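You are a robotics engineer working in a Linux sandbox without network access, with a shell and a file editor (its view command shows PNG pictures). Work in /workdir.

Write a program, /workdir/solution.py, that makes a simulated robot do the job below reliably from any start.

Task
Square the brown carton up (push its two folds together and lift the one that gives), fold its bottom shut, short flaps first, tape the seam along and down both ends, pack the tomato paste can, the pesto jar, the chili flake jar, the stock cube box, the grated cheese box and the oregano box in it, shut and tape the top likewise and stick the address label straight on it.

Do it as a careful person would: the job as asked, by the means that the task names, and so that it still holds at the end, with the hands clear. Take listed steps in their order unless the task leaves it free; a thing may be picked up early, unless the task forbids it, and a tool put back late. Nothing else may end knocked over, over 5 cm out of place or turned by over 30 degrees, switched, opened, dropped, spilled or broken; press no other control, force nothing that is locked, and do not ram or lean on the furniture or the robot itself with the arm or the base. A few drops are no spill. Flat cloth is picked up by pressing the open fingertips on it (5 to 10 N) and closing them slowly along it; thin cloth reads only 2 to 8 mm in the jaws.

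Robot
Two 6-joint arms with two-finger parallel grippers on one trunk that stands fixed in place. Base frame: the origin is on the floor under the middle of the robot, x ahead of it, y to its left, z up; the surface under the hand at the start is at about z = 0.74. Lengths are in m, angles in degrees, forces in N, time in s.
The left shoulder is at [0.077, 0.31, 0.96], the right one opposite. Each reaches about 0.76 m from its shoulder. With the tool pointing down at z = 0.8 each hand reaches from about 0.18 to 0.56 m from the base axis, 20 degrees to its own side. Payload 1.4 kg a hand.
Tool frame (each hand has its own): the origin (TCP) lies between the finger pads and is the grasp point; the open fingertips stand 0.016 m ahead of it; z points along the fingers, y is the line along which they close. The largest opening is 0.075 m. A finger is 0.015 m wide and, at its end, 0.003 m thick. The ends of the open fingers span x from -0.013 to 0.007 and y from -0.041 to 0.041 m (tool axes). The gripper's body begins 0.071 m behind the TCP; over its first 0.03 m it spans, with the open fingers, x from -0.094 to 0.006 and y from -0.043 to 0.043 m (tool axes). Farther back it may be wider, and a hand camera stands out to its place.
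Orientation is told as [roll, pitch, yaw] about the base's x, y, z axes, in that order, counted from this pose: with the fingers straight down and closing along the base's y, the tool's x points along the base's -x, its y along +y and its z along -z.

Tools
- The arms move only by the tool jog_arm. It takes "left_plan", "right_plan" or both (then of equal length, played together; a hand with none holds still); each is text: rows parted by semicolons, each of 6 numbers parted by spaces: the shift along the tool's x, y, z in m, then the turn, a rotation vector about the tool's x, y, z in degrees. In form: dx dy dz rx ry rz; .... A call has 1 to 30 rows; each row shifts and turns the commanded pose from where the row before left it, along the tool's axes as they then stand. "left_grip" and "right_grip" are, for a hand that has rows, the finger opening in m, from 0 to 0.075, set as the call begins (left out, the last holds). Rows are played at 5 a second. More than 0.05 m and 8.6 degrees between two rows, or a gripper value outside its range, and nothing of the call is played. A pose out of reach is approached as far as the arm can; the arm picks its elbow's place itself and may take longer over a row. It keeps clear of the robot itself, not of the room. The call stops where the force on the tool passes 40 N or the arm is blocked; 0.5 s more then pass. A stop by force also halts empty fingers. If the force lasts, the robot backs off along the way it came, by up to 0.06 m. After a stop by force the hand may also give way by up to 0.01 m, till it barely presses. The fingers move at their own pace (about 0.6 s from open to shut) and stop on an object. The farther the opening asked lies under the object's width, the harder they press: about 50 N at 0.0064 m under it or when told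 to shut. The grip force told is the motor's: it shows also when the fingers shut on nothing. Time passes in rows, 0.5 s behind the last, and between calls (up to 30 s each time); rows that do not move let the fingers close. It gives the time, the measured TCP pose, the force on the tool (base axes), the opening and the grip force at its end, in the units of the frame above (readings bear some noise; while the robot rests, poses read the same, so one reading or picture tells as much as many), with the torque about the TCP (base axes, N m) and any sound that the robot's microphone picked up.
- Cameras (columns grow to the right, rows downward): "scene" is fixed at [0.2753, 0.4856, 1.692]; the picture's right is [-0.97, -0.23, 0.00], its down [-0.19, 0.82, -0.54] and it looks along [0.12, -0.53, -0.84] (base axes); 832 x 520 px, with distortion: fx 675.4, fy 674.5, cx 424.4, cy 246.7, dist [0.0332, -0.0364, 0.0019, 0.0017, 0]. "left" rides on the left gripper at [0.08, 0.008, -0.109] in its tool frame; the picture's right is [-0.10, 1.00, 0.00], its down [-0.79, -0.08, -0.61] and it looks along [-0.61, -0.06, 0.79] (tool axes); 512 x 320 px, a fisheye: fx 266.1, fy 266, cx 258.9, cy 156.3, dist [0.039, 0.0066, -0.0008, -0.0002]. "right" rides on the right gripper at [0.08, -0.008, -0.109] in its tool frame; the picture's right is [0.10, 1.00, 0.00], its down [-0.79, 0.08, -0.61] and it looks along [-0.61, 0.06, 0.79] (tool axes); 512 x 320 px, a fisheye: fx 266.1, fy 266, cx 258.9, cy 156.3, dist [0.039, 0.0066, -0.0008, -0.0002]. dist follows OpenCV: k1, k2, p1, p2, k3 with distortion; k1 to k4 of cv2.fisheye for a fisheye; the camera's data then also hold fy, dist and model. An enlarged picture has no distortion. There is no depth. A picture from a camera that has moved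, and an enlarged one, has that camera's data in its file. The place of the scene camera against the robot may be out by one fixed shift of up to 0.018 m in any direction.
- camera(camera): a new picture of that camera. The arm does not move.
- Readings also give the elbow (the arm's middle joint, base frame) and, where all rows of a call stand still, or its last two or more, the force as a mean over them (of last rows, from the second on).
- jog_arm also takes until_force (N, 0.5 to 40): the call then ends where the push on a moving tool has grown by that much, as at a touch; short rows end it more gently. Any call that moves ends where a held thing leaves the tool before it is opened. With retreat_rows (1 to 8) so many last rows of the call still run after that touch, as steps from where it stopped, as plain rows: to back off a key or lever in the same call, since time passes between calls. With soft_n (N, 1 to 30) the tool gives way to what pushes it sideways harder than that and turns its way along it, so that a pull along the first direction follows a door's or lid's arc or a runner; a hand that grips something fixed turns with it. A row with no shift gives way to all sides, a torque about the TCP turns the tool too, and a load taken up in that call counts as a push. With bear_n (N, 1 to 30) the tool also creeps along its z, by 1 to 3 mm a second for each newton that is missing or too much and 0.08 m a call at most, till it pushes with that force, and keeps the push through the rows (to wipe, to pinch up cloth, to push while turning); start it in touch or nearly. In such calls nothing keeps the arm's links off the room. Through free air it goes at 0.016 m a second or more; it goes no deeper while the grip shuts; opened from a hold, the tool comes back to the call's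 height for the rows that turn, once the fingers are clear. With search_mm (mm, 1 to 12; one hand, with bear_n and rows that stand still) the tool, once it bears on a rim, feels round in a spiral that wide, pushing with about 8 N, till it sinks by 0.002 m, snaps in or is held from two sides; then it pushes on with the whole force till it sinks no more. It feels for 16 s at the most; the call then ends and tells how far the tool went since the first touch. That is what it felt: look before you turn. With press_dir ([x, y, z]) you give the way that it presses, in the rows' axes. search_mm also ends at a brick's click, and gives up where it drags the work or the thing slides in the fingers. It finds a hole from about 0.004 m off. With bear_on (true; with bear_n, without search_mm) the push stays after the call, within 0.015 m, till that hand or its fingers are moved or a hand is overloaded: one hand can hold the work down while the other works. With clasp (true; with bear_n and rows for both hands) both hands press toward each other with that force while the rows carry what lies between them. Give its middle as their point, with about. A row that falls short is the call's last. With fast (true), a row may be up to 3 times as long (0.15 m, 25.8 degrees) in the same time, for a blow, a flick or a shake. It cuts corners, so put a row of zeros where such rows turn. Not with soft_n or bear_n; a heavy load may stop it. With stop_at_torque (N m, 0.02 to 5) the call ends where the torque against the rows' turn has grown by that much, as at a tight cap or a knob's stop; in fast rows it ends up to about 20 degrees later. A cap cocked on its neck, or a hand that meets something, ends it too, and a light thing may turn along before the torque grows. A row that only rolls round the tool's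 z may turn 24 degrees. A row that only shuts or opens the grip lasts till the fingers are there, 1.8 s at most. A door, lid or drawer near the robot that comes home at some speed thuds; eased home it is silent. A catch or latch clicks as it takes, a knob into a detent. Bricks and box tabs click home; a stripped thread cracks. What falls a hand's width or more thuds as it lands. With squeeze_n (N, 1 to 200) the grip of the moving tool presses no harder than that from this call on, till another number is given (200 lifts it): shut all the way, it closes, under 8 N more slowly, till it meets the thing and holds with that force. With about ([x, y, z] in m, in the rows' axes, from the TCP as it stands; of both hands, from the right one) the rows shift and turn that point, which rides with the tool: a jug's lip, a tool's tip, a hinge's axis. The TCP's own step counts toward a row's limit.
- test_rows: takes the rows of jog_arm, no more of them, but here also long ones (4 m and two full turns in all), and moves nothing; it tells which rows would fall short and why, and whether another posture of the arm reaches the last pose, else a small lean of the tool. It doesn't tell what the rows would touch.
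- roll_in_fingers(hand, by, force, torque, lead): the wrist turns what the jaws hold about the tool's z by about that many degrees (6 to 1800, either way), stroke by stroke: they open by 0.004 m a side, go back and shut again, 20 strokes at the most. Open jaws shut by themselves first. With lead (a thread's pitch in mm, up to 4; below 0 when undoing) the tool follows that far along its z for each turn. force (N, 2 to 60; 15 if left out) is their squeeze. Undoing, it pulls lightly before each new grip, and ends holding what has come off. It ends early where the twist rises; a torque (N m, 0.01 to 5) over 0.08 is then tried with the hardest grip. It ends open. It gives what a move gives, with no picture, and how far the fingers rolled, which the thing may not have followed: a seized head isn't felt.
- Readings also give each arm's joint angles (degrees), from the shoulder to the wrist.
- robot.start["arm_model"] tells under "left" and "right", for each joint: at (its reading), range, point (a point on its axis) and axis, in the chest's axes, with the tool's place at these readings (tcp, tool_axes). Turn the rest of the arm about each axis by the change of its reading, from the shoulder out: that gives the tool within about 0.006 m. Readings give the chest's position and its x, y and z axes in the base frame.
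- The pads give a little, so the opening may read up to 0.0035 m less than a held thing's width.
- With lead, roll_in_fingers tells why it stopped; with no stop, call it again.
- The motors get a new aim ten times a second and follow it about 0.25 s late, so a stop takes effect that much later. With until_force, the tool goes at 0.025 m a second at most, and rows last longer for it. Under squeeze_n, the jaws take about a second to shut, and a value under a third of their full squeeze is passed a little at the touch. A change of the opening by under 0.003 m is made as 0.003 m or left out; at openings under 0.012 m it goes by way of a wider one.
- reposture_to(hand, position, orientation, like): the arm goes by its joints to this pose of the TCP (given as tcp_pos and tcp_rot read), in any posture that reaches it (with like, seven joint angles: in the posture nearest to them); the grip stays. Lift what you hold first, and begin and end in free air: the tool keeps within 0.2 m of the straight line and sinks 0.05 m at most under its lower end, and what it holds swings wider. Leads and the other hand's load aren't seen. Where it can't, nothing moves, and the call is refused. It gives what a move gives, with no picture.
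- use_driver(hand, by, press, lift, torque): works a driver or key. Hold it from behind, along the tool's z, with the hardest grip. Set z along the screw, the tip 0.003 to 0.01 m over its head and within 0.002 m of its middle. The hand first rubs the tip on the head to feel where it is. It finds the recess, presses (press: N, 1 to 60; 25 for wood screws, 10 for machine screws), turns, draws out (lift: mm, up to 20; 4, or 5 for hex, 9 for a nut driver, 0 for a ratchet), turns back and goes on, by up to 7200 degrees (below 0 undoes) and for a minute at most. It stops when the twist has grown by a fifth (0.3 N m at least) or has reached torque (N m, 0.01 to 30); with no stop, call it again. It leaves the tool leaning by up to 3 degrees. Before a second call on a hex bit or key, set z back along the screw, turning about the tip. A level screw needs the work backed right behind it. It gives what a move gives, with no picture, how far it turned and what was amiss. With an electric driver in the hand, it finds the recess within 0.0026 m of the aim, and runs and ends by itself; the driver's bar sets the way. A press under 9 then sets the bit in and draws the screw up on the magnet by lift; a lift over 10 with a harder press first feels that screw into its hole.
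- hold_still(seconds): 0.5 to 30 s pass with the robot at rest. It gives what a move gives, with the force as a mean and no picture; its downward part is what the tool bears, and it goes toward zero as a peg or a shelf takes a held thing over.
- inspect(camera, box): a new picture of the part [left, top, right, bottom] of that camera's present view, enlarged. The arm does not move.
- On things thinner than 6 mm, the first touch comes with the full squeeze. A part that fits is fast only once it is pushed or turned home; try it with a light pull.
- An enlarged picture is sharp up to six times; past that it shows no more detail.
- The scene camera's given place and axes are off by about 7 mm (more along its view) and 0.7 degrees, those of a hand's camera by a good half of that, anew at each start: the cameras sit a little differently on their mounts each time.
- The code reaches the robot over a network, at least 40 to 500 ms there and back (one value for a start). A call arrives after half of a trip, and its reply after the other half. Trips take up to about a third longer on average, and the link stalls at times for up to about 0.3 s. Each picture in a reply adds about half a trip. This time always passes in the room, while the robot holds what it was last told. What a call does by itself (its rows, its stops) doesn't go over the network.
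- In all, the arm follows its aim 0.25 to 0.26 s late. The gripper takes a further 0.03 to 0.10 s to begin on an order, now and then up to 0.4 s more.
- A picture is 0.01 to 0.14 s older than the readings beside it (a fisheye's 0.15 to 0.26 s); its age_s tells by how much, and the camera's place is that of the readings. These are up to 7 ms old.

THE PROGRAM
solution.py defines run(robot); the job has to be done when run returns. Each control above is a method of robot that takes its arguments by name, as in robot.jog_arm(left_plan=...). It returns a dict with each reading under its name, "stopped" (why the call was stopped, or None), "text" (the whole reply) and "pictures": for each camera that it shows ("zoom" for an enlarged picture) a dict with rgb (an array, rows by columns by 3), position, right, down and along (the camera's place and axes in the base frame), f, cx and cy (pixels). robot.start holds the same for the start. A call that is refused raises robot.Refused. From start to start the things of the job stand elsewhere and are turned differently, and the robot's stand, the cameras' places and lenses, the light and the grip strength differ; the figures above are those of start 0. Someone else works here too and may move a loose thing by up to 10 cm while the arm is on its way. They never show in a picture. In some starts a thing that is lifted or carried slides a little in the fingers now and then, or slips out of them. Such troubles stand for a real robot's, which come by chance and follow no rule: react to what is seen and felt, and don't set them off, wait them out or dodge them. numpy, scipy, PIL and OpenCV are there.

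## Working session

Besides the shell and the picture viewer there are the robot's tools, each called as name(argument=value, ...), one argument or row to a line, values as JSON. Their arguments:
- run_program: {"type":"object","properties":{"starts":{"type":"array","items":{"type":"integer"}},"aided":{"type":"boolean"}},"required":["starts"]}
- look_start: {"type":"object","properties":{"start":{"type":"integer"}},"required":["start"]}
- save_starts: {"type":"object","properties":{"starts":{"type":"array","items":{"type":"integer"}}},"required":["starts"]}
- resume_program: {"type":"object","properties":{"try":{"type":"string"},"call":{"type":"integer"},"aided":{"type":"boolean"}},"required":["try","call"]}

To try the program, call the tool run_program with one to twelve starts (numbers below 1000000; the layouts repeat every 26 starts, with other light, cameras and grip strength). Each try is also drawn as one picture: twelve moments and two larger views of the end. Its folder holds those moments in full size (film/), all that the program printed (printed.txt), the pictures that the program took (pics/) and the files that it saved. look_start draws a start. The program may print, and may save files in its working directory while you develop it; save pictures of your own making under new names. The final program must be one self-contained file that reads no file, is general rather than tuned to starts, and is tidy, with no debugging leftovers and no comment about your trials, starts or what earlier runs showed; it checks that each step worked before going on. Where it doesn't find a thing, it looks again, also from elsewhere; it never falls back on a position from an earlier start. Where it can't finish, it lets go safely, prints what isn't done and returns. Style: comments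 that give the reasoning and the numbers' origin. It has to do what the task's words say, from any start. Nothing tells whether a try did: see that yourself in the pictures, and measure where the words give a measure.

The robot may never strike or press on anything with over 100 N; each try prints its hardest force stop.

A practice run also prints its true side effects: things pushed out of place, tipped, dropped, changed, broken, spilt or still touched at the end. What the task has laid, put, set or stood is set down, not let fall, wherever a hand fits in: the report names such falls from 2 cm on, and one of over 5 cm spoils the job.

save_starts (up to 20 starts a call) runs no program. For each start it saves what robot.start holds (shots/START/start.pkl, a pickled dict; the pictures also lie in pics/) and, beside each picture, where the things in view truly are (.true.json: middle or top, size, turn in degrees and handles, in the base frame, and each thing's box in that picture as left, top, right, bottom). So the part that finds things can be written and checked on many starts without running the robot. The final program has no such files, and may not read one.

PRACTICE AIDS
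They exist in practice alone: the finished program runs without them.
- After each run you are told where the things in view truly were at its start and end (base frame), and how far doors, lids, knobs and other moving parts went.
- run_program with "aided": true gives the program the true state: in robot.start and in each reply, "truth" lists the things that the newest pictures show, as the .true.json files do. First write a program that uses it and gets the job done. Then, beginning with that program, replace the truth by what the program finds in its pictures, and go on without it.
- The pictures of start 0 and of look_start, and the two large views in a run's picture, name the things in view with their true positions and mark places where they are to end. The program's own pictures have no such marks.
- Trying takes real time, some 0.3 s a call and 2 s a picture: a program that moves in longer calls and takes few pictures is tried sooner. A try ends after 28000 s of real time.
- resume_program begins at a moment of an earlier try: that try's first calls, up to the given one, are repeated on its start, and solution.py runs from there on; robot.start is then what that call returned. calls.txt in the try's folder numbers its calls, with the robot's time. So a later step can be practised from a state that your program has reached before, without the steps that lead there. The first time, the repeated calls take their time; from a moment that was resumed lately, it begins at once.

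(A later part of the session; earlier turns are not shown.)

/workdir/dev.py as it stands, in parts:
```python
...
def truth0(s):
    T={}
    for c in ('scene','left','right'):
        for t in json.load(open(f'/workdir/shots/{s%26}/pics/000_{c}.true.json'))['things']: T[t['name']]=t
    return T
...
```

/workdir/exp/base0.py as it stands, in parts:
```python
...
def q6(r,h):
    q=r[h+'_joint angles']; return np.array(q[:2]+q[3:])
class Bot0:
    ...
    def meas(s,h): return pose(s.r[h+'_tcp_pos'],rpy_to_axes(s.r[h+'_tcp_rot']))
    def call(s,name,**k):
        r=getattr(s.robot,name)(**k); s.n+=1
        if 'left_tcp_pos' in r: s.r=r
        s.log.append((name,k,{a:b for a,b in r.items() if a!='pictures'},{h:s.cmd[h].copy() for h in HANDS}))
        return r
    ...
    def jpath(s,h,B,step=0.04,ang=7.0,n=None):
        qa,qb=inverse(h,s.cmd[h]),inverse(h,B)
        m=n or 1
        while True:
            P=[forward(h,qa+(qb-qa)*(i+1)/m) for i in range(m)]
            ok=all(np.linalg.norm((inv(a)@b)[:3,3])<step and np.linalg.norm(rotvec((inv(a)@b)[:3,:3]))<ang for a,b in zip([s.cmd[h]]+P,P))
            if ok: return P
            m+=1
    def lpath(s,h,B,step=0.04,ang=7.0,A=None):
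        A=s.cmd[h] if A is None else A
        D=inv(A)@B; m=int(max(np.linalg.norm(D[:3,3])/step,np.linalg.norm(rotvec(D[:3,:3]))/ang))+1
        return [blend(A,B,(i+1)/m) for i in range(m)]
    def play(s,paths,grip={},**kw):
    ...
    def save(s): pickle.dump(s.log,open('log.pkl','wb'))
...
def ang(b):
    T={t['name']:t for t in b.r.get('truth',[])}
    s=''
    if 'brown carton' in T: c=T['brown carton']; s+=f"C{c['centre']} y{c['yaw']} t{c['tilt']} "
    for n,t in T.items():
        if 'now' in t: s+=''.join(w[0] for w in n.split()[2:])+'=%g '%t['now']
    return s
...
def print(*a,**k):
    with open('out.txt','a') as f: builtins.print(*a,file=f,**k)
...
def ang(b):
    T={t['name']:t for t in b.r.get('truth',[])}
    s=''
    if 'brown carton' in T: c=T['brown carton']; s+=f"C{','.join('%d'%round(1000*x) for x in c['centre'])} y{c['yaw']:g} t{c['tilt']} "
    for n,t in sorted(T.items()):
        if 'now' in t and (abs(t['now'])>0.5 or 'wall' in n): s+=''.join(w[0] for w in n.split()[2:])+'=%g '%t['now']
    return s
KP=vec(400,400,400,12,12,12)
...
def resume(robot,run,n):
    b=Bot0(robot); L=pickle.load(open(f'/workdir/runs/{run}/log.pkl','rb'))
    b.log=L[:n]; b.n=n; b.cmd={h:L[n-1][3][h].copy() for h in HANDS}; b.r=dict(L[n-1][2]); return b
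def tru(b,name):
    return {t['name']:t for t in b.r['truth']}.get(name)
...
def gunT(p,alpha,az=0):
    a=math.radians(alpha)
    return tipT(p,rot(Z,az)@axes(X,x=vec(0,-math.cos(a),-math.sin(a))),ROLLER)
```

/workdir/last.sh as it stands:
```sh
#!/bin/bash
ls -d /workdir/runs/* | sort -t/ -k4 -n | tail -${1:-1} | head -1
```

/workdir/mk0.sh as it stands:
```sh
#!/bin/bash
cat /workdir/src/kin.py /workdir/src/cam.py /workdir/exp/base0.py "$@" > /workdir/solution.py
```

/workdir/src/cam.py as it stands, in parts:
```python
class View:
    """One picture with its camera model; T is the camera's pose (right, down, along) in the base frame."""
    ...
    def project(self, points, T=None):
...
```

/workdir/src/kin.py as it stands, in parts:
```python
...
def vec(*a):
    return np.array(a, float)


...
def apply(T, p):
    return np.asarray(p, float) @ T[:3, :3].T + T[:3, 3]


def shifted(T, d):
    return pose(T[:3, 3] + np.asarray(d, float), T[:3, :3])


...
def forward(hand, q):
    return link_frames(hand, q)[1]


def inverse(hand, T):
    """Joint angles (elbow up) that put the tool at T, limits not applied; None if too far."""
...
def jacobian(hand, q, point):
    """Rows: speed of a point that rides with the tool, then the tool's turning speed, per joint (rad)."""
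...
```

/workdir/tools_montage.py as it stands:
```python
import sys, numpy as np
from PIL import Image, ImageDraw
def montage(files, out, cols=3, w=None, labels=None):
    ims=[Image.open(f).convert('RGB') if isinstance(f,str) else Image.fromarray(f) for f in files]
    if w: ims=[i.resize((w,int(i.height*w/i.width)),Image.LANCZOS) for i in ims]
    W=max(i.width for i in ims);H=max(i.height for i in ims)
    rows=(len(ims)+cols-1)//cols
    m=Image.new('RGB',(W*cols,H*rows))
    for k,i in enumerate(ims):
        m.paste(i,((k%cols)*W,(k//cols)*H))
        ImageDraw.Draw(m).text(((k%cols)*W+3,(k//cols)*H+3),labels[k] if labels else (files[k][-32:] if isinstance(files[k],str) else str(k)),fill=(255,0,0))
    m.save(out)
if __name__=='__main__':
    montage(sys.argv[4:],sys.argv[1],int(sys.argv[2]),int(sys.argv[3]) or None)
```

```bash
cd /workdir; cat src/kin.py; cat src/cam.py; cat dev.py; cat exp/e9.py; cat exp/e7.py
```

```text
import math
import numpy as np
import cv2
from scipy.spatial.transform import Rotation
from scipy.optimize import least_squares

X, Y, Z = np.eye(3)
DOWN = np.diag([-1.0, 1.0, -1.0])      # tool axes with the fingers straight down
HANDS = ('left', 'right')
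SIDE = {'left': 1.0, 'right': -1.0}


def vec(*a):
    return np.array(a, float)


def unit(v):
    v = np.asarray(v, float)
    return v / np.linalg.norm(v, axis=-1, keepdims=True)


def rot(axis, deg):
    return Rotation.from_rotvec(unit(axis) * math.radians(deg)).as_matrix()


def rotvec(R):
    return np.degrees(Rotation.from_matrix(R).as_rotvec())


def from_rotvec(v):
    return Rotation.from_rotvec(np.radians(v)).as_matrix()


def wrap(deg, period=360.0):
    return (deg + period / 2) % period - period / 2


def pose(p, R=None):
    T = np.eye(4)
    T[:3, 3] = p
    if R is not None:
        T[:3, :3] = R
    return T


def inv(T):
    return pose(-T[:3, :3].T @ T[:3, 3], T[:3, :3].T)


def apply(T, p):
    return np.asarray(p, float) @ T[:3, :3].T + T[:3, 3]


def shifted(T, d):
    return pose(T[:3, 3] + np.asarray(d, float), T[:3, :3])


def turned(T, axis, deg, about):
    R = rot(axis, deg)
    return pose(R @ (T[:3, 3] - about) + about, R @ T[:3, :3])


def axes(z, x=None, y=None):
    """Tool axes from the finger direction z and, roughly, the tool's x or y."""
    z = unit(z)
    if x is None:
        x = np.cross(y, z)
    x = unit(x - z * np.dot(x, z))
    return np.column_stack([x, np.cross(z, x), z])


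def rpy_to_axes(rpy):
    return Rotation.from_euler('xyz', rpy, degrees=True).as_matrix() @ DOWN


def axes_to_rpy(R):
    return Rotation.from_matrix(R @ DOWN.T).as_euler('xyz', degrees=True)


def blend(A, B, s):
    return pose(A[:3, 3] + s * (B[:3, 3] - A[:3, 3]),
                A[:3, :3] @ from_rotvec(s * rotvec(A[:3, :3].T @ B[:3, :3])))


# Arm geometry: robot.start["arm_model"] unwound to the readings (0, 0, 90, 0, 90, 0), base frame.
Q_ZERO = vec(0, 0, 90, 0, 90, 0)
Q_LOW = vec(-148, -88, 2, -88, 2, -118)
Q_HIGH = vec(173, 118, 175, 88, 178, 118)
UPPER_ARM, FOREARM, FOREARM_BEND = 0.264, math.hypot(0.245, 0.06), math.atan2(0.06, 0.245)
WRIST_LINK = 0.074
WRIST_IN_TOOL = vec(-0.044, 0, -0.1664)


def joint_lines(hand):
    s = SIDE[hand]
    y = 0.3 * s
    points = np.array([[0.06, y, 0.919], [0.08, y, 0.96], [0.08, y, 1.224], [0.325, y, 1.284],
                       [0.399, y, 1.284], [0.399, y, 1.284]])
    return points, np.array([-s * Z, Y, Y, Y, s * Z, -s * X])


def link_frames(hand, q):
    """How each of the six links has moved from the zero posture, and the tool's pose."""
    points, dirs = joint_lines(hand)
    T, frames = np.eye(4), []
    for p, a, dq in zip(points, dirs, np.radians(np.asarray(q, float) - Q_ZERO)):
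        K = np.array([[0, -a[2], a[1]], [a[2], 0, -a[0]], [-a[1], a[0], 0]])
        R = np.eye(3) + math.sin(dq) * K + (1 - math.cos(dq)) * K @ K
        T = T @ pose(p - R @ p, R)
        frames.append(T)
    return frames, T @ pose([0.5654, 0.3 * SIDE[hand], 1.24], np.column_stack([-Z, Y, X]))


def forward(hand, q):
    return link_frames(hand, q)[1]


def inverse(hand, T):
    """Joint angles (elbow up) that put the tool at T, limits not applied; None if too far."""
    s = SIDE[hand]
    w = apply(T, WRIST_IN_TOOL) - [0.06, 0.3 * s, 0.96]
    heading = math.atan2(w[1], w[0])
    c, n = math.cos(heading), math.sin(heading)
    R = np.array([[c, n, 0], [-n, c, 0], [0, 0, 1]]) @ T[:3, :3]
    yaw = math.asin(max(-1.0, min(1.0, R[1, 2])))
    pitch = math.atan2(-R[2, 2], R[0, 2])
    a = math.hypot(w[0], w[1]) - 0.02 - WRIST_LINK * math.cos(pitch)
    b = w[2] + WRIST_LINK * math.sin(pitch)
    cos_elbow = (a * a + b * b - UPPER_ARM ** 2 - FOREARM ** 2) / (2 * UPPER_ARM * FOREARM)
    if abs(cos_elbow) > 1:
        return None
    elbow = math.acos(cos_elbow)
    lean = math.atan2(a, b) - math.atan2(FOREARM * math.sin(elbow), UPPER_ARM + FOREARM * cos_elbow)
    elbow += FOREARM_BEND
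    up = vec(math.sin(pitch), 0, math.cos(pitch))
    roll = math.atan2(R[:, 1] @ up, -R[:, 0] @ up)
    return np.degrees([-s * heading, lean, elbow, wrap(pitch - lean - elbow + math.pi / 2, 2 * math.pi),
                       math.pi / 2 + s * yaw, -s * roll])


def joint_margin(hand, T):
    """Degrees left to the nearest joint limit (a nearly straight elbow counts as one)."""
    q = inverse(hand, T)
    if q is None:
        return -90.0
    return min((q - Q_LOW).min(), (Q_HIGH - q).min(), q[2] - 24)


def jacobian(hand, q, point):
    """Rows: speed of a point that rides with the tool, then the tool's turning speed, per joint (rad)."""
    points, dirs = joint_lines(hand)
    J = np.zeros((6, 6))
    for i, F in enumerate(link_frames(hand, q)[0]):
        a = F[:3, :3] @ dirs[i]
        J[:3, i], J[3:, i] = np.cross(a, point - apply(F, points[i])), a
    return J
class View:
    """One picture with its camera model; T is the camera's pose (right, down, along) in the base frame."""

    def __init__(self, pic):
        self.rgb = np.ascontiguousarray(pic['rgb'])
        self.h, self.w = self.rgb.shape[:2]
        U, _, Vt = np.linalg.svd(np.column_stack([pic['right'], pic['down'], pic['along']]))
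        self.T = pose(pic['position'], U @ Vt)
        self.f = vec(pic['f'], pic.get('fy', pic['f']))
        self.c = vec(pic['cx'], pic['cy'])
        self.model = pic.get('model')
        self.dist = np.asarray(pic.get('dist', np.zeros(5)), float)

    def _distort(self, xy):
        if self.model != 'radial':
            return xy
        k1, k2, p1, p2, k3 = self.dist
        x, y = xy[..., 0], xy[..., 1]
        r2 = np.minimum(x * x + y * y, 1.2)
        k = 1 + r2 * (k1 + r2 * (k2 + r2 * k3))
        return np.stack([x * k + 2 * p1 * x * y + p2 * (r2 + 2 * x * x),
                         y * k + p1 * (r2 + 2 * y * y) + 2 * p2 * x * y], -1)

    def _bend(self, angle):
        a2 = angle * angle
        k = self.dist
        return 1 + a2 * (k[0] + a2 * (k[1] + a2 * (k[2] + a2 * k[3])))

    def project(self, points, T=None):
        p = apply(inv(self.T if T is None else T), points)
        if self.model == 'fisheye':
            r = np.maximum(np.hypot(p[..., 0], p[..., 1]), 1e-9)
            angle = np.minimum(np.arctan2(r, p[..., 2]), 1.8)
            xy = p[..., :2] * (angle * self._bend(angle) / r)[..., None]
        else:
            xy = self._distort(p[..., :2] / np.maximum(p[..., 2:], 1e-3))
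        return xy * self.f + self.c

    def rays(self, pixels):
        seen = (np.asarray(pixels, float) - self.c) / self.f
        if self.model == 'fisheye':
            r = np.maximum(np.linalg.norm(seen, axis=-1), 1e-9)
            angle = r
            for _ in range(8):
                angle = r / self._bend(angle)
            d = np.concatenate([seen * (np.sin(angle) / r)[..., None], np.cos(angle)[..., None]], -1)
        else:
            xy = seen
            for _ in range(8):
                xy = xy + seen - self._distort(xy)
            d = unit(np.concatenate([xy, np.ones_like(xy[..., :1])], -1))
        return d @ self.T[:3, :3].T

    def on_plane(self, pixels, height):
        d = self.rays(pixels)
        return self.T[:3, 3] + d * ((height - self.T[2, 3]) / d[..., 2])[..., None]

    def inside(self, pixels, border=0):
        u, v = pixels[..., 0], pixels[..., 1]
        return (u >= border) & (v >= border) & (u <= self.w - 1 - border) & (v <= self.h - 1 - border)

    def sample(self, pixels, image=None):
        m = np.asarray(pixels, np.float32)
        return cv2.remap(self.rgb if image is None else image, m[..., 0], m[..., 1], cv2.INTER_LINEAR)
import sys, os, json, pickle, glob
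sys.path.insert(0,'/workdir')
exec(open('/workdir/src/kin.py').read()); exec(open('/workdir/src/cam.py').read())
from PIL import Image, ImageDraw
from tools_montage import montage
np.set_printoptions(precision=4,suppress=True,linewidth=170)
def loadview(f):
    d=json.load(open(f[:-4]+'.json')); d['rgb']=np.array(Image.open(f).convert('RGB')); return View(d)
def q6(r,h):
    q=r[h+'_joint angles']; return np.array(q[:2]+q[3:])
def truth0(s):
    T={}
    for c in ('scene','left','right'):
        for t in json.load(open(f'/workdir/shots/{s%26}/pics/000_{c}.true.json'))['things']: T[t['name']]=t
    return T
def last(n=1):
    return sorted(glob.glob('/workdir/runs/*'),key=lambda f:int(os.path.basename(f).split('_')[0]))[-n]
def run(robot):
    b=Bot0(robot); L,R='left','right'
    G=pose([0.337,-0.535,0.772],rot(Z,-90)@DOWN); print(inverse(R,G))
    b.play({R:b.jpath(R,shifted(G,[0,0,0.12]))},grip={R:0.06})
    b.play({R:b.lpath(R,G,step=0.02)}); snap(b,R)
    b.play({R:[G]*5},grip={R:0}); st(b,R); print(b.r['right_finger_gap'],b.r['right_finger_force']); snap(b,R)
    b.play({R:b.lpath(R,shifted(G,[0,0,0.06]),step=0.01)}); st(b,R); print(tru(b,'red tape gun')); snap(b,R)
    b.play({R:b.lpath(R,shifted(G,[0.02,0.05,0.19]),step=0.02)}); st(b,R); print(tru(b,'red tape gun'))
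    T=gunT([0.45,-0.2,0.9],40); print(T,inverse(R,T))
    b.play({R:b.jpath(R,T,ang=5)}); st(b,R); print(tru(b,'red tape gun'), b.r['right_moment']); snap(b,R); snap(b,'scene')
    look(b,L,vec(0.45,-0.15,0.9),(0.25,-1,-0.4),0.35,(0,0,-1)); snap(b,L)
    print(tru(b,'red tape gun'))
    b.save()
def run(robot):
    b=Bot0(robot); L,R='left','right'
    c=tru(b,'brown carton'); Q=rot(Z,c['yaw']+90); c0=vec(*c['centre'][:2],0.74); u=Q@Y; v=Q@X
    RL=Q@rot(X,-20)@DOWN; RR=Q@rot(X,10)@DOWN
    tl=vec(0,-0.003,0.016); tr=vec(0,-0.0375,0.016); tip={L:tl,R:tr}
    T={L:tipT(c0+0.128*u,RL,tl),R:tipT(c0-0.298*u,RR,tr)}
    b.play({h:b.jpath(h,shifted(T[h],[0,0,0.14])) for h in HANDS},grip={L:0.0,R:0.075})
    b.play({h:b.lpath(h,shifted(T[h],[0,0,0.02])) for h in HANDS})
    for h in HANDS:
        touch(b,h,[0,0,-0.05],8); print(apply(b.meas(h),tip[h])); T[h]=b.cmd[h].copy()
    for hl,hr in ((2.5,9),(1,8),(3.5,8),(2,7)):
        print('trial',hl,hr)
        B={L:shifted(T[L],Z*hl/1000),R:shifted(T[R],Z*hr/1000)}
        b.play({h:[B[h]] for h in HANDS})
        A={L:shifted(B[L],-0.009*u),R:shifted(B[R],0.009*u)}
        b.play({h:[ff(h,A[h],-SIDE[h]*u*F,tip[h]) for F in (0,0,3,7)] for h in HANDS}); st(b)
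        b.play({R:[ff(R,shifted(A[R],[0,0,dz]),u*7,tr) for dz in (0.005,0.01,0.015)]}); st(b)
        for F in (12,16,20,23):
            b.play({L:[ff(L,A[L],-u*F,tl)],R:[ff(R,shifted(A[R],[0,0,0.015]),u*F,tr)]}); print(F,ang(b))
            if tru(b,'brown carton left wall')['now']>3: break
        if tru(b,'brown carton left wall')['now']>3: break
        b.play({h:[ff(h,A[h],-SIDE[h]*u*F,tip[h]) for F in (22,15,8,0)]+[B[h]] for h in HANDS})
    A={L:pose(b.meas(L)[:3,3],RL),R:pose(b.meas(R)[:3,3],RR)}
    a0=math.radians(tru(b,'brown carton left wall')['now'])
    def arc(a): 
        a=math.radians(a)
        return u*0.17*(math.cos(a0)-math.cos(a))+Z*0.17*(math.sin(a)-math.sin(a0))
    def go(a,F):
        sh=-u*max(0,min(a-30,60))*0.0008
        RL=Q@rot(X,-20-max(0,min(a-50,70))*0.5)@DOWN
        d=unit(u*(0.24+0.17*math.cos(math.radians(a)))-Z*0.17*math.sin(math.radians(a)))
        return ff(L,tipT(apply(A[L],tl)+sh,RL,tl),-u*F,tl),ff(R,shifted(A[R],arc(a)+sh),d*F,tr)
    for a,F in ((12,12),(18,9),(25,7),(35,6),(45,5),(55,5),(65,5),(75,5),(85,5),(95,5),(105,5),(115,5)):
        l,r=go(a,F); b.play({L:[l],R:[r]}); print(b.n,a,force(b,L,tl,[u]),force(b,R,tr,[u]),ang(b))
    b.call('camera',camera='scene')
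    for a in range(105,25,-15):
        l,r=go(a,0);b.play({R:[shifted(r,-0.004*Z+u*(0.0008*max(0,90-a)*-1))]}); print(b.n,a,force(b,L,tl,[u]),force(b,R,tr,[u]),ang(b))
    b.call('camera',camera='scene')
    b.save()
```

View /workdir/start0/pics/000_scene.png

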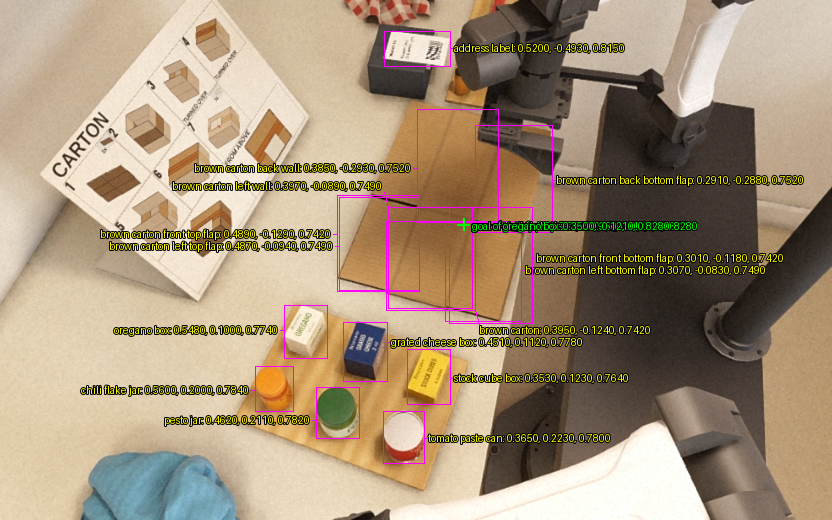

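```bash
cd /workdir; ls runs/015_start24 runs/015_start24/pics runs/013_start11 runs/013_start11/pics; cat runs/015_start24/out.txt; cat runs/013_start11/out.txt; cat runs/013_start11/calls.txt | cut -c1-100; python3 -c "
exec(open('dev.py').read())
for k,t in truth0(11).items(): print(t)
"
```

```text
runs/013_start11:
calls.txt
film
film.png
log.pkl
out.txt
pics
printed.txt
solution.py

runs/013_start11/pics:
000_left.json
000_left.png
000_right.json
000_right.png
000_scene.json
000_scene.png
027_scene.json
027_scene.png
035_scene.json
035_scene.png

runs/015_start24:
calls.txt
film
film.png
log.pkl
out.txt
pics
printed.txt
solution.py

runs/015_start24/pics:
000_left.json
000_left.png
000_right.json
000_right.png
000_scene.json
000_scene.png
004_right.json
004_right.png
006_right.json
006_right.png
009_right.json
009_right.png
014_right.json
014_right.png
015_scene.json
015_scene.png
017_left.json
017_left.png
[-45.2061  40.0951 100.0289  39.876   90.      44.7939]
4r p=337,-535,773 dp=0,0,1 dr=0,0,0 F=-2,2,2 | C390,10,742 y-90 t0 lw=2 
0.0218 56.9
6r p=340,-541,828 dp=3,-6,-4 dr=-1,0,0 F=1,-1,-6 | C390,10,742 y-90 t0 lw=2 
{'name': 'red tape gun', 'centre': [0.324, -0.492, 0.83], 'size': [0.307, 0.125, 0.058], 'yaw': 91.0, 'tilt': 2, 'foot_top_z': [0.797, 0.864], 'handles': [[0.343, -0.585, 0.833]]}
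8r p=360,-492,958 dp=3,-7,-4 dr=-1,0,0 F=-2,1,-5 | C390,10,742 y-90 t0 lw=2 
{'name': 'red tape gun', 'centre': [0.342, -0.446, 0.958], 'size': [0.307, 0.125, 0.058], 'yaw': 91.0, 'tilt': 5, 'foot_top_z': [0.916, 1.0], 'handles': [[0.362, -0.538, 0.966]]}
[[ 0.      0.      1.      0.456 ]
 [-0.766   0.6428  0.     -0.0394]
 [-0.6428 -0.766   0.      0.9917]
 [ 0.      0.      0.      1.    ]] [ 52.0438  23.4187 126.6096 -60.0283 142.0438 -50.    ]
10r p=455,-39,983 dp=-1,0,-8 dr=1,1,0 F=1,1,-4 | C382,15,742 y-86 t0 bw=178 lw=2 
{'name': 'red tape gun', 'centre': [0.454, -0.087, 0.965], 'size': [0.307, 0.125, 0.058], 'yaw': -88.0, 'tilt': 89, 'foot_top_z': [0.821, 1.11], 'handles': [[0.451, -0.003, 1.01]]} [0.28, 0.01, 0.0]
{'name': 'red tape gun', 'centre': [0.451, -0.099, 0.965], 'size': [0.307, 0.125, 0.058], 'yaw': -92.0, 'tilt': 89, 'foot_top_z': [0.821, 1.11], 'handles': [[0.454, -0.015, 1.01]]}
STOP stopped in row 8 (left hand): the force on the tool changed by as much []
3 t=7.9 left p=[0.4705 0.0501 0.7588] dp=[0. 0. 0.] dr=[-0.5  0.1  0.1] dq=[-0.2 -0.1  0.4 -0.4 -0.4 -0. ] F=[-2.6, 1.1, 0.9] gap=0.0
[0.4696 0.0417 0.7449]
STOP stopped in row 8 (right hand): the force on the tool changed by as muc []
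4 t=10.2 right p=[ 0.4311 -0.35    0.7627] dp=[0. 0. 0.] dr=[-0.1  0.1  0.1] dq=[ 0.   0.  -0.2  0.2  0.1 -0.1] F=[1.0, 0.5, 1.3] gap=0.075
[ 0.4275 -0.384   0.7405]
trial 2.5 9
6l p=472,34,764 dp=1,14,-5 dr=4,0,0 F=-4,8,1 6r p=432,-334,771 dp=0,-14,-5 dr=-5,0,1 F=-4,-4,0 | C459,-83,742 y-97 t0 bw=178 lw=2 
7l p=472,34,764 dp=1,14,-5 dr=4,0,0 F=-2,6,0 7r p=432,-334,786 dp=-1,-14,-5 dr=-5,1,1 F=0,-4,-2 | C458,-83,747 y-97 t2 bw=178 lw=2 
12 C459,-83,747 y-97 t2 bw=178 lw=2 
16 C459,-83,742 y-97 t0 bw=172.7 lw=7.3 
10 12 [11.] [-11.6] C462,-83,742 y-97 t0 bw=167.7 lw=12.3 
11 18 [8.2] [-9.3] C462,-82,742 y-97 t0 bw=162.5 lw=17.5 
12 25 [6.9] [-7.4] C460,-83,742 y-98 t0 bw=155.9 lw=24.1 
13 35 [6.2] [-6.4] C459,-87,742 y-98 t0 bw=144.9 lw=35.1 
14 45 [5.1] [-5.5] C458,-94,742 y-97 t0 bw=136 lw=44 
15 55 [5.8] [-5.2] C457,-102,742 y-98 t0 bw=125.6 lw=54.4 
16 65 [5.4] [-4.6] C456,-111,742 y-97 t0 bw=114.1 lw=65.9 
17 75 [4.7] [-3.7] C453,-121,742 y-98 t0 bw=101.8 lw=78.3 
18 85 [4.2] [-2.6] C453,-130,742 y-98 t0 bw=89.3 lw=90.7 
19 95 [2.] [-1.9] C453,-144,744 y-97 t1 bw=75.6 lw=104.4 
20 105 [1.6] [-2.1] C454,-142,745 y-98 t1 bw=67.1 ltf=4.4 lw=112.9 
21 115 [2.2] [-3.2] C452,-151,752 y-99 t3 btf=-0.7 bw=54.7 ltf=3.5 lw=125.3 
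23 105 [2.] [-0.5] C451,-144,743 y-99 t1 btf=-0.7 bw=67.7 ltf=1.2 lw=112.3 
24 90 [2.] [-0.] C451,-144,742 y-98 t0 btf=-0.7 bw=81.9 ltf=1.1 lw=98.1 
25 75 [1.8] [-1.] C451,-144,742 y-98 t0 btf=-0.7 bw=98.2 ltf=1.1 lw=81.8 
26 60 [1.7] [-3.2] C451,-144,742 y-98 t0 btf=-0.7 bw=117.2 ltf=1.1 lw=62.8 
27 45 [1.5] [-3.8] C451,-142,742 y-98 t0 btf=-0.7 bw=133.2 ltf=1.1 lw=46.8 
28 30 [1.6] [-4.1] C453,-141,742 y-98 t0 btf=-0.7 bw=149.3 ltf=1.1 lw=30.7 
1 4.0 s jog_arm
2 5.5 s jog_arm
3 7.9 s jog_arm
4 10.2 s jog_arm
5 11.2 s jog_arm
6 12.8 s jog_arm
7 14.1 s jog_arm
8 15.3 s jog_arm
9 16.2 s jog_arm
10 17.2 s jog_arm
11 18.2 s jog_arm
12 19.2 s jog_arm
13 20.1 s jog_arm
14 21.1 s jog_arm
15 22.0 s jog_arm
16 23.2 s jog_arm
17 24.2 s jog_arm
18 25.3 s jog_arm
19 26.3 s jog_arm
20 27.3 s jog_arm
21 28.3 s jog_arm
22 28.5 s camera
23 29.6 s jog_arm
24 30.6 s jog_arm
25 31.5 s jog_arm
26 32.5 s jog_arm
27 33.4 s jog_arm
28 34.4 s jog_arm
29 34.6 s camera
{'name': 'brown carton', 'centre': [0.457, -0.085, 0.742], 'size': [0.24, 0.101, 0.004], 'yaw': -96.0, 'tilt': 0, 'foot_top_z': [0.74, 0.743]}
{'name': 'tomato paste can', 'centre': [0.416, 0.256, 0.78], 'size': [0.053, 0.053, 0.062], 'yaw': -90.0, 'tilt': 0, 'foot_top_z': [0.749, 0.811], 'box': [438, 126, 481, 173]}
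{'name': 'brown carton inside', 'top': [0.413, -0.08, 0.828], 'size': [0.228, 0.158], 'yaw': -96.0}
{'name': 'pesto jar', 'centre': [0.513, 0.265, 0.782], 'size': [0.054, 0.054, 0.066], 'yaw': -85.0, 'tilt': 0, 'foot_top_z': [0.749, 0.815], 'box': [419, 169, 458, 212]}
{'name': 'chili flake jar', 'centre': [0.611, 0.273, 0.784], 'size': [0.042, 0.042, 0.07], 'yaw': -80.0, 'tilt': 0, 'foot_top_z': [0.749, 0.819], 'box': [403, 204, 435, 241]}
{'name': 'stock cube box', 'centre': [0.425, 0.156, 0.764], 'size': [0.066, 0.042, 0.03], 'yaw': -86.0, 'tilt': 0, 'foot_top_z': [0.749, 0.779], 'box': [388, 125, 435, 157]}
{'name': 'grated cheese box', 'centre': [0.522, 0.165, 0.778], 'size': [0.06, 0.045, 0.058], 'yaw': -81.0, 'tilt': 0, 'foot_top_z': [0.749, 0.807], 'box': [374, 170, 420, 211]}
{'name': 'oregano box', 'centre': [0.62, 0.174, 0.774], 'size': [0.056, 0.036, 0.05], 'yaw': -87.0, 'tilt': 0, 'foot_top_z': [0.749, 0.799]}
{'name': 'address label', 'centre': [0.625, -0.458, 0.815], 'size': [0.076, 0.114, 0.0], 'yaw': -74.0, 'tilt': 0, 'foot_top_z': [0.814, 0.816], 'box': [36, 192, 93, 237]}
{'name': 'brown carton front bottom flap', 'centre': [0.364, -0.074, 0.742], 'handles': [[0.333, -0.032, 0.742]], 'moves': 'turns', 'axis': [0.11, 0.99, 0.0], 'pivot': [0.407, -0.079, 0.742], 'now': 0.0, 'shut_open': [90.0, 0.0], 'box': [202, 35, 370, 105]}
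{'name': 'brown carton left bottom flap', 'centre': [0.371, -0.04, 0.749], 'handles': [[0.334, -0.063, 0.75]], 'moves': 'turns', 'axis': [-0.11, -0.99, 0.03], 'pivot': [0.414, -0.045, 0.749], 'now': 0.0, 'shut_open': [90.0, 0.0], 'box': [243, 49, 370, 128]}
{'name': 'brown carton back bottom flap', 'centre': [0.345, -0.243, 0.752], 'handles': [[0.306, -0.278, 0.752]], 'moves': 'turns', 'axis': [-0.11, -0.99, 0.0], 'pivot': [0.388, -0.248, 0.752], 'now': 0.0, 'shut_open': [90.0, 0.0], 'box': [71, 4, 253, 112]}
{'name': 'brown carton left wall', 'centre': [0.461, -0.05, 0.749], 'moves': 'turns', 'axis': [-0.99, 0.11, 0.0], 'pivot': [0.451, -0.134, 0.75], 'now': 2.0, 'shut_open': [90.0, 0.0], 'box': [230, 107, 348, 172]}
{'name': 'brown carton back wall', 'centre': [0.438, -0.254, 0.752], 'moves': 'turns', 'axis': [-0.99, 0.11, 0.0], 'pivot': [0.425, -0.373, 0.75], 'now': 178.0, 'shut_open': [90.0, 0.0], 'box': [79, 68, 243, 160]}
{'name': 'brown carton left top flap', 'centre': [0.55, -0.06, 0.749], 'handles': [[0.585, -0.064, 0.749]], 'moves': 'turns', 'axis': [0.11, 0.99, -0.03], 'pivot': [0.507, -0.055, 0.749], 'now': 0.0, 'shut_open': [90.0, 0.0], 'box': [224, 159, 325, 204]}
{'name': 'brown carton front top flap', 'centre': [0.55, -0.095, 0.742], 'handles': [[0.585, -0.099, 0.742]], 'moves': 'turns', 'axis': [-0.11, -0.99, 0.0], 'pivot': [0.507, -0.09, 0.742], 'now': 0.0, 'shut_open': [90.0, 0.0], 'box': [222, 159, 232, 192]}
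```

```bash
cd /workdir; python3 tools_montage.py tmp/m.png 2 700 runs/015_start24/pics/015_scene.png runs/015_start24/pics/017_left.png runs/015_start24/pics/004_right.png runs/015_start24/pics/014_right.png; cat runs/015_start24/calls.txt; ls runs/00[3-9]*/pics | head -80 | tr '\n' ' '
```

```text
1 3.7 s jog_arm
2 5.7 s jog_arm
3 6.0 s camera
4 8.1 s jog_arm
5 8.4 s camera
6 10.7 s jog_arm
7 11.0 s camera
8 13.6 s jog_arm
9 20.4 s jog_arm
10 24.0 s jog_arm
11 24.3 s camera
12 24.7 s camera
13 28.7 s jog_arm
14 29.0 s camera
runs/003_start1/pics: 000_left.json 000_left.png 000_right.json 000_right.png 000_scene.json 000_scene.png  runs/004_start1/pics: 000_left.json 000_left.png 000_right.json 000_right.png 000_scene.json 000_scene.png 002_scene.json 002_scene.png 003_zoom.json 003_zoom.png 004_zoom.json 004_zoom.png 005_zoom.json 005_zoom.png 006_zoom.json 006_zoom.png 007_zoom.json 007_zoom.png 008_zoom.json 008_zoom.png 009_zoom.json 009_zoom.png  runs/005_start24/pics: 000_left.json 000_left.png 000_right.json 000_right.png 000_scene.json 000_scene.png 003_right.json 003_right.png 004_zoom.json 004_zoom.png 008_right.json 008_right.png 009_zoom.json 009_zoom.png 013_right.json 013_right.png 014_zoom.json 014_zoom.png 018_right.json 018_right.png 019_zoom.json 019_zoom.png  runs/006_start23/pics: 000_left.json 000_left.png 000_right.json 000_right.png 000_scene.json 000_scene.png 002_zoom.json 002_zoom.png 004_zoom.json 004_zoom.png 007_zoom.json 007_zoom.png 009_zoom.json 009_zoom.png  runs/007_start24/pics: 000_left.json 000_left.png 000_right.json 000_right.png 000_scene.json 000_scene.png 003_left.json 
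```

View /workdir/tmp/m.png

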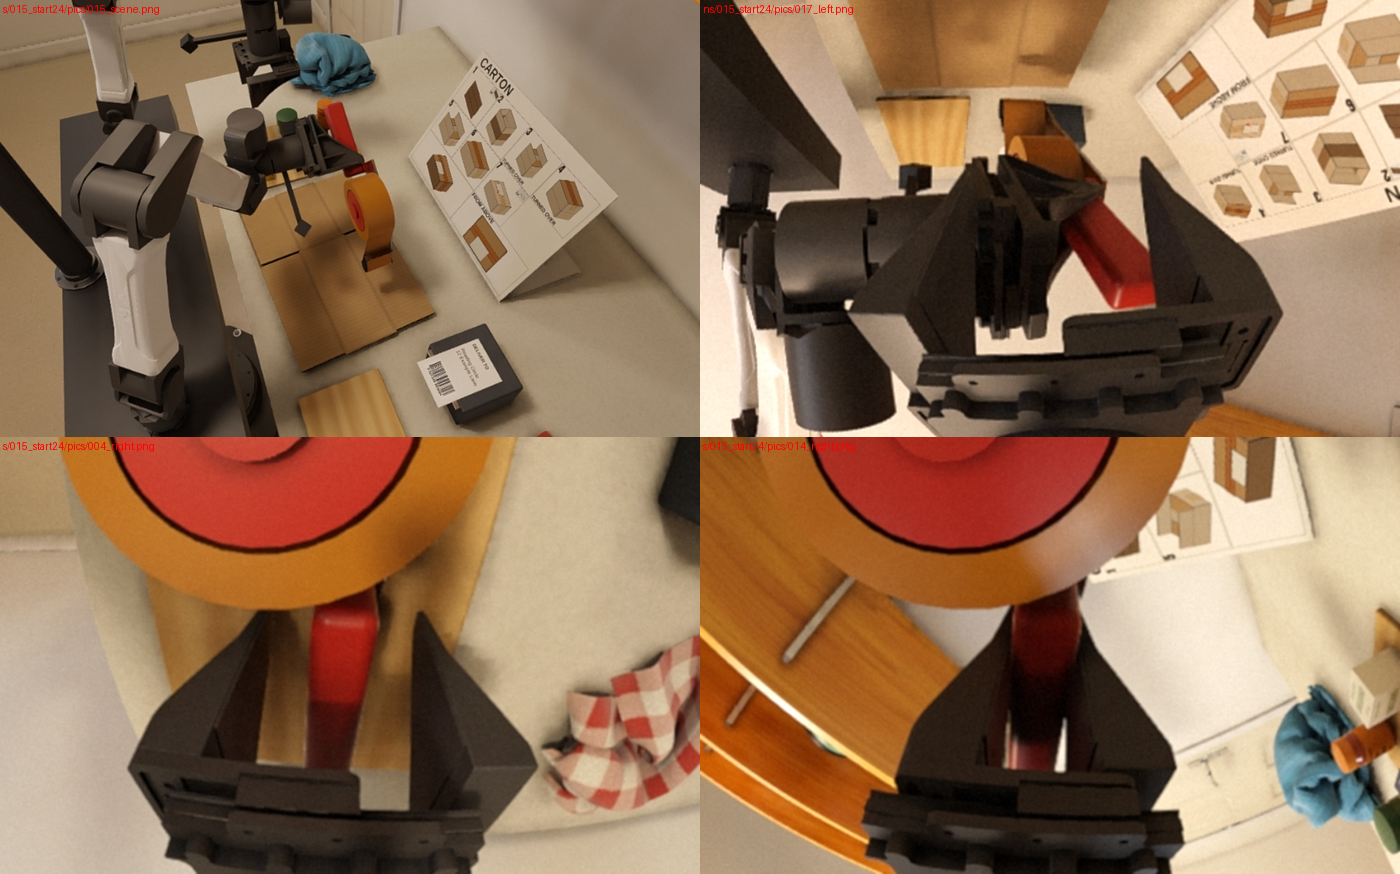

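```bash
cd /workdir; cat >> exp/base0.py <<'EOF'
ROLLER=vec(0.1915,0.033,-0.006); GCOM=vec(0.07,-0.015,-0.006); GW=4.5
def gff(T,F=(0,0,0),h='right'):
    q=inverse(h,T)
    tau=jacobian(h,q,apply(T,GCOM))[:3].T@vec(0,0,GW)+jacobian(h,q,apply(T,ROLLER))[:3].T@np.asarray(F,float)
    return forward(h,q+np.degrees(tau/KP))
def gforce(b,h='right'):
    q=q6(b.r,h); M=b.meas(h); dq=np.radians(inverse(h,b.cmd[h])-q)
    tau=KP*dq-jacobian(h,q,apply(M,GCOM))[:3].T@vec(0,0,GW)
    J=jacobian(h,q,apply(M,ROLLER))[:3].T
    W=np.array([.05,.05,.05,1,1,1])
    return np.linalg.lstsq(J*W[:,None],tau*W,rcond=None)[0]
def mm(v,k=1000): return ','.join('%d'%round(x*k) for x in v)
def gst(b):
    M=b.meas('right'); x=M[:3,0]
    print(b.n,'roller',mm(apply(M,ROLLER)),'alpha %.0f'%math.degrees(math.atan2(-x[2],np.cross(Z,M[:3,2])@-x)),'push',np.round(gforce(b),1),'F',b.r['right_wrist_force'],[ (k,v) for k,v in b.r.items() if 'sound' in k or 'heard' in k])
def dense(b,h,poses,step=0.04,ang=7):
    out=[];A=b.cmd[h]
    for B in poses: out+=b.lpath(h,B,step,ang,A); A=B
    return out
def zoom(b,target,size=0.12,cam='scene'):
    if cam not in b.views or cam!='scene': b.views[cam]=View(b.call('camera',camera=cam)['pictures'][cam])
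    V=b.views[cam]; c=V.project(np.asarray(target)); w=V.f[0]*size/np.linalg.norm(V.T[:3,3]-target)
    c=np.clip(c,[w,w*0.63],[V.w-w,V.h-w*0.63])
    return b.call('inspect',camera=cam,box=[int(c[0]-w),int(c[1]-w*0.63),int(c[0]+w),int(c[1]+w*0.63)])
EOF
cat > exp/e10.py <<'EOF'
def run(robot):
    b=resume(robot,'015_start24',8); L,R='left','right'
    b.play({R:b.lpath(R,shifted(b.cmd[R],[0.04,0.1,0.1]))})
    b.play({R:b.jpath(R,gff(gunT([0.45,-0.2,0.9],50)),ang=5)}); gst(b); print(tru(b,'red tape gun'))
    z=0.74+0.014+0.012
    b.play({R:dense(b,R,[gff(gunT([0.45,-0.2,z+0.01],50))],0.02)}); gst(b)
    zoom(b,vec(0.45,-0.2,0.79),0.08)
    b.play({R:dense(b,R,[gff(gunT([0.45,-0.2,z],50),F*-Z) for F in (0,4,8)],0.02)}); gst(b)
    for y in (-0.18,-0.15,-0.10,-0.05):
        b.play({R:dense(b,R,[gff(gunT([0.45,y,z],50),8*-Z)],0.01)}); gst(b); print(ang(b))
    zoom(b,vec(0.45,-0.12,0.76),0.14)
    print([t for t in b.r['truth'] if 'tape' in t['name']])
    for a in (90,120,135,145,155):
        b.play({R:dense(b,R,[gff(gunT([0.45,-0.05,z],a),6*-Z)],0.02,5)}); gst(b); print(ang(b))
    zoom(b,vec(0.45,-0.12,0.76),0.14)
    print(b.r['text'][:1500])
    b.play({R:dense(b,R,[gff(gunT([0.45,-0.02,z+0.05],140))],0.01,5)}); gst(b)
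    zoom(b,vec(0.45,-0.1,0.76),0.14)
    print([t for t in b.r['truth'] if 'tape' in t['name']])
    b.save()
EOF
./mk0.sh exp/e10.py
```

```text
(no output)
```

resume_program(
  try="runs/015_start24",
  call=8,
  aided=true,
)

```text
start 24: the program ran to its end; ended at 48 s after 20 calls; force stops 0; side effects: parcel gun is still touched; picture: runs/016_start24/film.png
truly, at the start (base frame, m): brown carton middle [0.39, 0.01, 0.742], turned -90.0 degrees; tomato paste can middle [0.317, 0.31, 0.78], turned -95.0 degrees; brown carton inside top [0.345, 0.01, 0.828], turned -90.0 degrees; pesto jar middle [0.415, 0.31, 0.782], turned -90.0 degrees; chili flake jar middle [0.513, 0.31, 0.784], turned -85.0 degrees; stock cube box middle [0.317, 0.21, 0.764], turned -91.0 degrees; grated cheese box middle [0.415, 0.21, 0.778], turned -86.0 degrees; oregano box middle [0.513, 0.21, 0.774], turned -92.0 degrees; address label middle [0.504, -0.395, 0.815], turned -90.0 degrees; brown carton front bottom flap middle [0.296, 0.01, 0.742], turned to 0.0 degrees (shut 90.0, open 0.0); brown carton left bottom flap middle [0.3, 0.045, 0.749], turned to 0.0 degrees (shut 90.0, open 0.0); goods board middle [0.415, 0.26, 0.744], turned -90.0 degrees; brown carton back bottom flap middle [0.296, -0.16, 0.752], turned to 0.0 degrees (shut 90.0, open 0.0); brown carton left wall middle [0.39, 0.045, 0.749], turned to 2.0 degrees (shut 90.0, open 0.0); brown carton right bottom flap middle [0.3, -0.195, 0.745], turned to -0.0 degrees (shut 90.0, open 0.0); brown carton back wall middle [0.39, -0.16, 0.752], turned to 178.0 degrees (shut 90.0, open 0.0)
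truly, at the end (base frame, m): brown carton middle [0.39, 0.01, 0.742], turned -90.0 degrees; tomato paste can middle [0.317, 0.31, 0.78], turned -95.0 degrees; brown carton inside top [0.345, 0.01, 0.828], turned -90.0 degrees; pesto jar middle [0.415, 0.31, 0.782], turned -90.0 degrees; chili flake jar middle [0.513, 0.31, 0.784], turned -85.0 degrees; stock cube box middle [0.317, 0.21, 0.764], turned -91.0 degrees; grated cheese box middle [0.415, 0.21, 0.778], turned -86.0 degrees; oregano box middle [0.513, 0.21, 0.774], turned -92.0 degrees; address label middle [0.504, -0.395, 0.815], turned -90.0 degrees; red tape gun middle [0.442, -0.091, 0.918], turned 65.0 degrees; brown carton back top flap middle [0.484, -0.16, 0.751], turned to 0.4 degrees (shut 90.0, open 0.0); brown carton back wall middle [0.39, -0.16, 0.752], turned to 178.0 degrees (shut 90.0, open 0.0); brown carton front top flap middle [0.484, 0.01, 0.742], turned to 0.1 degrees (shut 90.0, open 0.0); brown carton right top flap middle [0.48, -0.195, 0.745], turned to 0.0 degrees (shut 90.0, open 0.0); goods board middle [0.415, 0.26, 0.744], turned -90.0 degrees; brown carton left top flap middle [0.48, 0.045, 0.749], turned to 0.0 degrees (shut 90.0, open 0.0)
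truly, parts that move: brown carton front bottom flap turns from 90 (shut) to 0 (open) degrees: 0 at the start, 0 to 0 on the way, -0 at the end; brown carton left bottom flap turns from 90 (shut) to 0 (open) degrees: 0 at the start, 0 to 0 on the way, 0 at the end; brown carton back bottom flap turns from 90 (shut) to 0 (open) degrees: 0 at the start, 0 to 0 on the way, 0 at the end; brown carton left wall turns from 90 (shut) to 0 (open) degrees: 2 at the start, 2 to 2 on the way, 2 at the end; brown carton right bottom flap turns from 90 (shut) to 0 (open) degrees: -0 at the start, -0 to -0 on the way, -0 at the end; brown carton back wall turns from 90 (shut) to 0 (open) degrees: 178 at the start, 178 to 178 on the way, 178 at the end; brown carton back top flap turns from 90 (shut) to 0 (open) degrees: 0 at the start, 0 to 0.4 on the way, 0.4 at the end; brown carton right top flap turns from 90 (shut) to 0 (open) degrees: -0 at the start, -0 to -0 on the way, 0 at the end
```

```bash
cd /workdir; d=$(./last.sh); cat $d/out.txt | cut -c1-700; ls $d/pics; python3 tools_montage.py tmp/m.png 2 700 $d/pics/*zoom.png
```

```text
STOP  [('right hand out of reach, approached as far as the arm can', 'row 3 (row 3: joint 4 at its end (1 is at the shoulder); short by 0.026 m and 0.0 degrees)')]
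11 roller 433,-239,855 alpha 51 push [-9.3 -0.8 -2.6] F [0.2, 0.2, -2.0] []
{'name': 'red tape gun', 'centre': [0.438, -0.189, 0.998], 'size': [0.307, 0.125, 0.058], 'yaw': -83.0, 'tilt': 93, 'foot_top_z': [0.841, 1.155], 'handles': [[0.43, -0.114, 1.056]]}
STOP  [('right hand out of reach, approached as far as the arm can', 'row 6 (row 6: joint 4 at its end (1 is at the shoulder); short by 0.011 m and 0.0 degrees)')]
12 roller 432,-239,760 alpha 51 push [-0.7 -4.4 -7.7] F [-1.0, -1.0, 0.0] []
STOP  [('right hand out of reach, approached as far as the arm can', 'row 1 (row 1: joint 4 at its end (1 is at the shoulder); short by 0.006 m and 0.0 degrees)')]
15 roller 433,-240,759 alpha 51 push [ -3.1  -1.9 -11.7] F [0.6, 0.5, -5.1] []
16 roller 434,-218,759 alpha 51 push [ -1.8  -2.5 -12.6] F [-0.7, -1.5, -2.5] []
C390,10,746 y-90 t2 bw=178 rw=2 
17 roller 436,-190,760 alpha 50 push [  1.8  -4.7 -17.3] F [-1.3, -2.0, 0.5] []
C390,10,746 y-90 t2 bw=178 rw=2 
18 roller 439,-141,762 alpha 50 push [  7.3  -8.3 -25. ] F [-1.3, -2.4, -0.8] []
C390,10,746 y-90 t2 bw=178 lw=2 
19 roller 441,-93,763 alpha 50 push [ 10.2 -10.3 -29.6] F [-1.1, -2.8, -0.3] []
C390,10,742 y-90 t0 lw=2 
[{'name': 'red tape gun', 'centre': [0.445, -0.045, 0.903], 'size': [0.307, 0.125, 0.058], 'yaw': -81.0, 'tilt': 95, 'foot_top_z': [0.747, 1.06], 'handles': [[0.435, 0.032, 0.959]]}]
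21 roller 442,-104,768 alpha 87 push [ 112.5   11.4 -111.1] F [2.2, -0.1, -1.8] []
C390,10,742 y-90 t0 bw=178 rw=2 
STOP  [('right hand out of reach, approached as far as the arm can', 'row 5 (row 5: joint 4 at its end (1 is at the shoulder); short by 0.018 m and 5.0 degrees)')]
22 roller 447,-98,770 alpha 108 push [ 93.1  53.7 -85. ] F [0.9, -1.0, 3.2] []
C390,10,742 y-90 t0 bw=178 rw=2 
STOP  [('right hand out of reach, approached as far as the arm can', 'row 1 (row 1: joint 4 at its end (1 is at the shoulder); short by 0.01 m and 3.0 degrees)')]
23 roller 447,-99,771 alpha 110 push [110.1  73.9 -89.8] F [1.3, -1.3, 1.3] []
C390,10,742 y-90 t0 bw=178 rw=2 
STOP  [('right hand out of reach, approached as far as the arm can', 'row 1 (row 1: joint 4 at its end (1 is at the shoulder); short by 0.01 m and 3.0 degrees)')]
24 roller 445,-99,771 alpha 112 push [ 137.7   99.6 -108.2] F [-2.5, -1.9, 6.4] []
C390,10,742 y-90 t0 bw=178 rw=2 
STOP  [('right hand out of reach, approached as far as the arm can', 'row 1 (row 1: joint 4 at its end (1 is at the shoulder); short by 0.008 m and 2.0 degrees)')]
25 roller 445,-100,771 alpha 113 push [ 189.8  138.2 -148.7] F [-0.2, -1.4, 7.3] []
C390,10,742 y-90 t0 bw=178 rw=2 
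t: 43.4
left_tcp_pos: [0.3304, 0.2157, 0.9845]
left_tcp_rot: [-0.3, 0.0, -0.1]
left_wrist_force: [-0.4, -0.2, -0.8]
left_moment: [0.0, 0.0, -0.01]
left_finger_gap: 0.075
left_finger_force: 0.0
left_joint angles: [14.9, 11.6, 0.0, 90.8, 77.6, 89.7, 14.8]
left_elbow: [0.1311, 0.2811, 1.2189]
right_tcp_pos: [0.445, -0.2061, 0.9335]
right_tcp_rot: [93.1, -66.5, -94.4]
right_wrist_force: [-0.2, -1.4, 7.3]
right_moment: [0.37, 0.41, 0.05]
right_finger_gap: 0.0218
right_finger_force: 57.3
right_joint angles: [20.4, 16.6, 0.0, 162.8, -90.8, 111.9, 23.0]
right_elbow: [0.1489, -0.267, 1.213]
right hand out of reach, approached as far as the arm can: row 1 (row 1: joint 4 at its end (1 is at the shoulder); short by 0.008 m and 2.0 degrees)
right joints allow a turn about the tool's z of: [10.0, -60.0]
chest position: [-0.0, -0.0002, 0.9601]
chest axes: [[1.0, 0.0, 0.0001], [0.0, 1.0, 0.0], [-0.0001, 0.0, 1.0]]
27 roller 432,-10,794 alpha 101 push [ 211.9  132.8 -194.5] F [-1.6, -2.4, -2.8] []
[{'name': 'red tape gun', 'centre': [0.442, -0.091, 0.918], 'size': [0.307, 0.125, 0.058], 'yaw': 65.0, 'tilt': 95, 'foot_top_z': [0.755, 1.081], 'handles': [[0.433, -0.088, 1.013]]}]
018_scene.json
018_scene.png
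019_zoom.json
019_zoom.png
026_zoom.json
026_zoom.png
033_zoom.json
033_zoom.png
036_zoom.json
036_zoom.png
```

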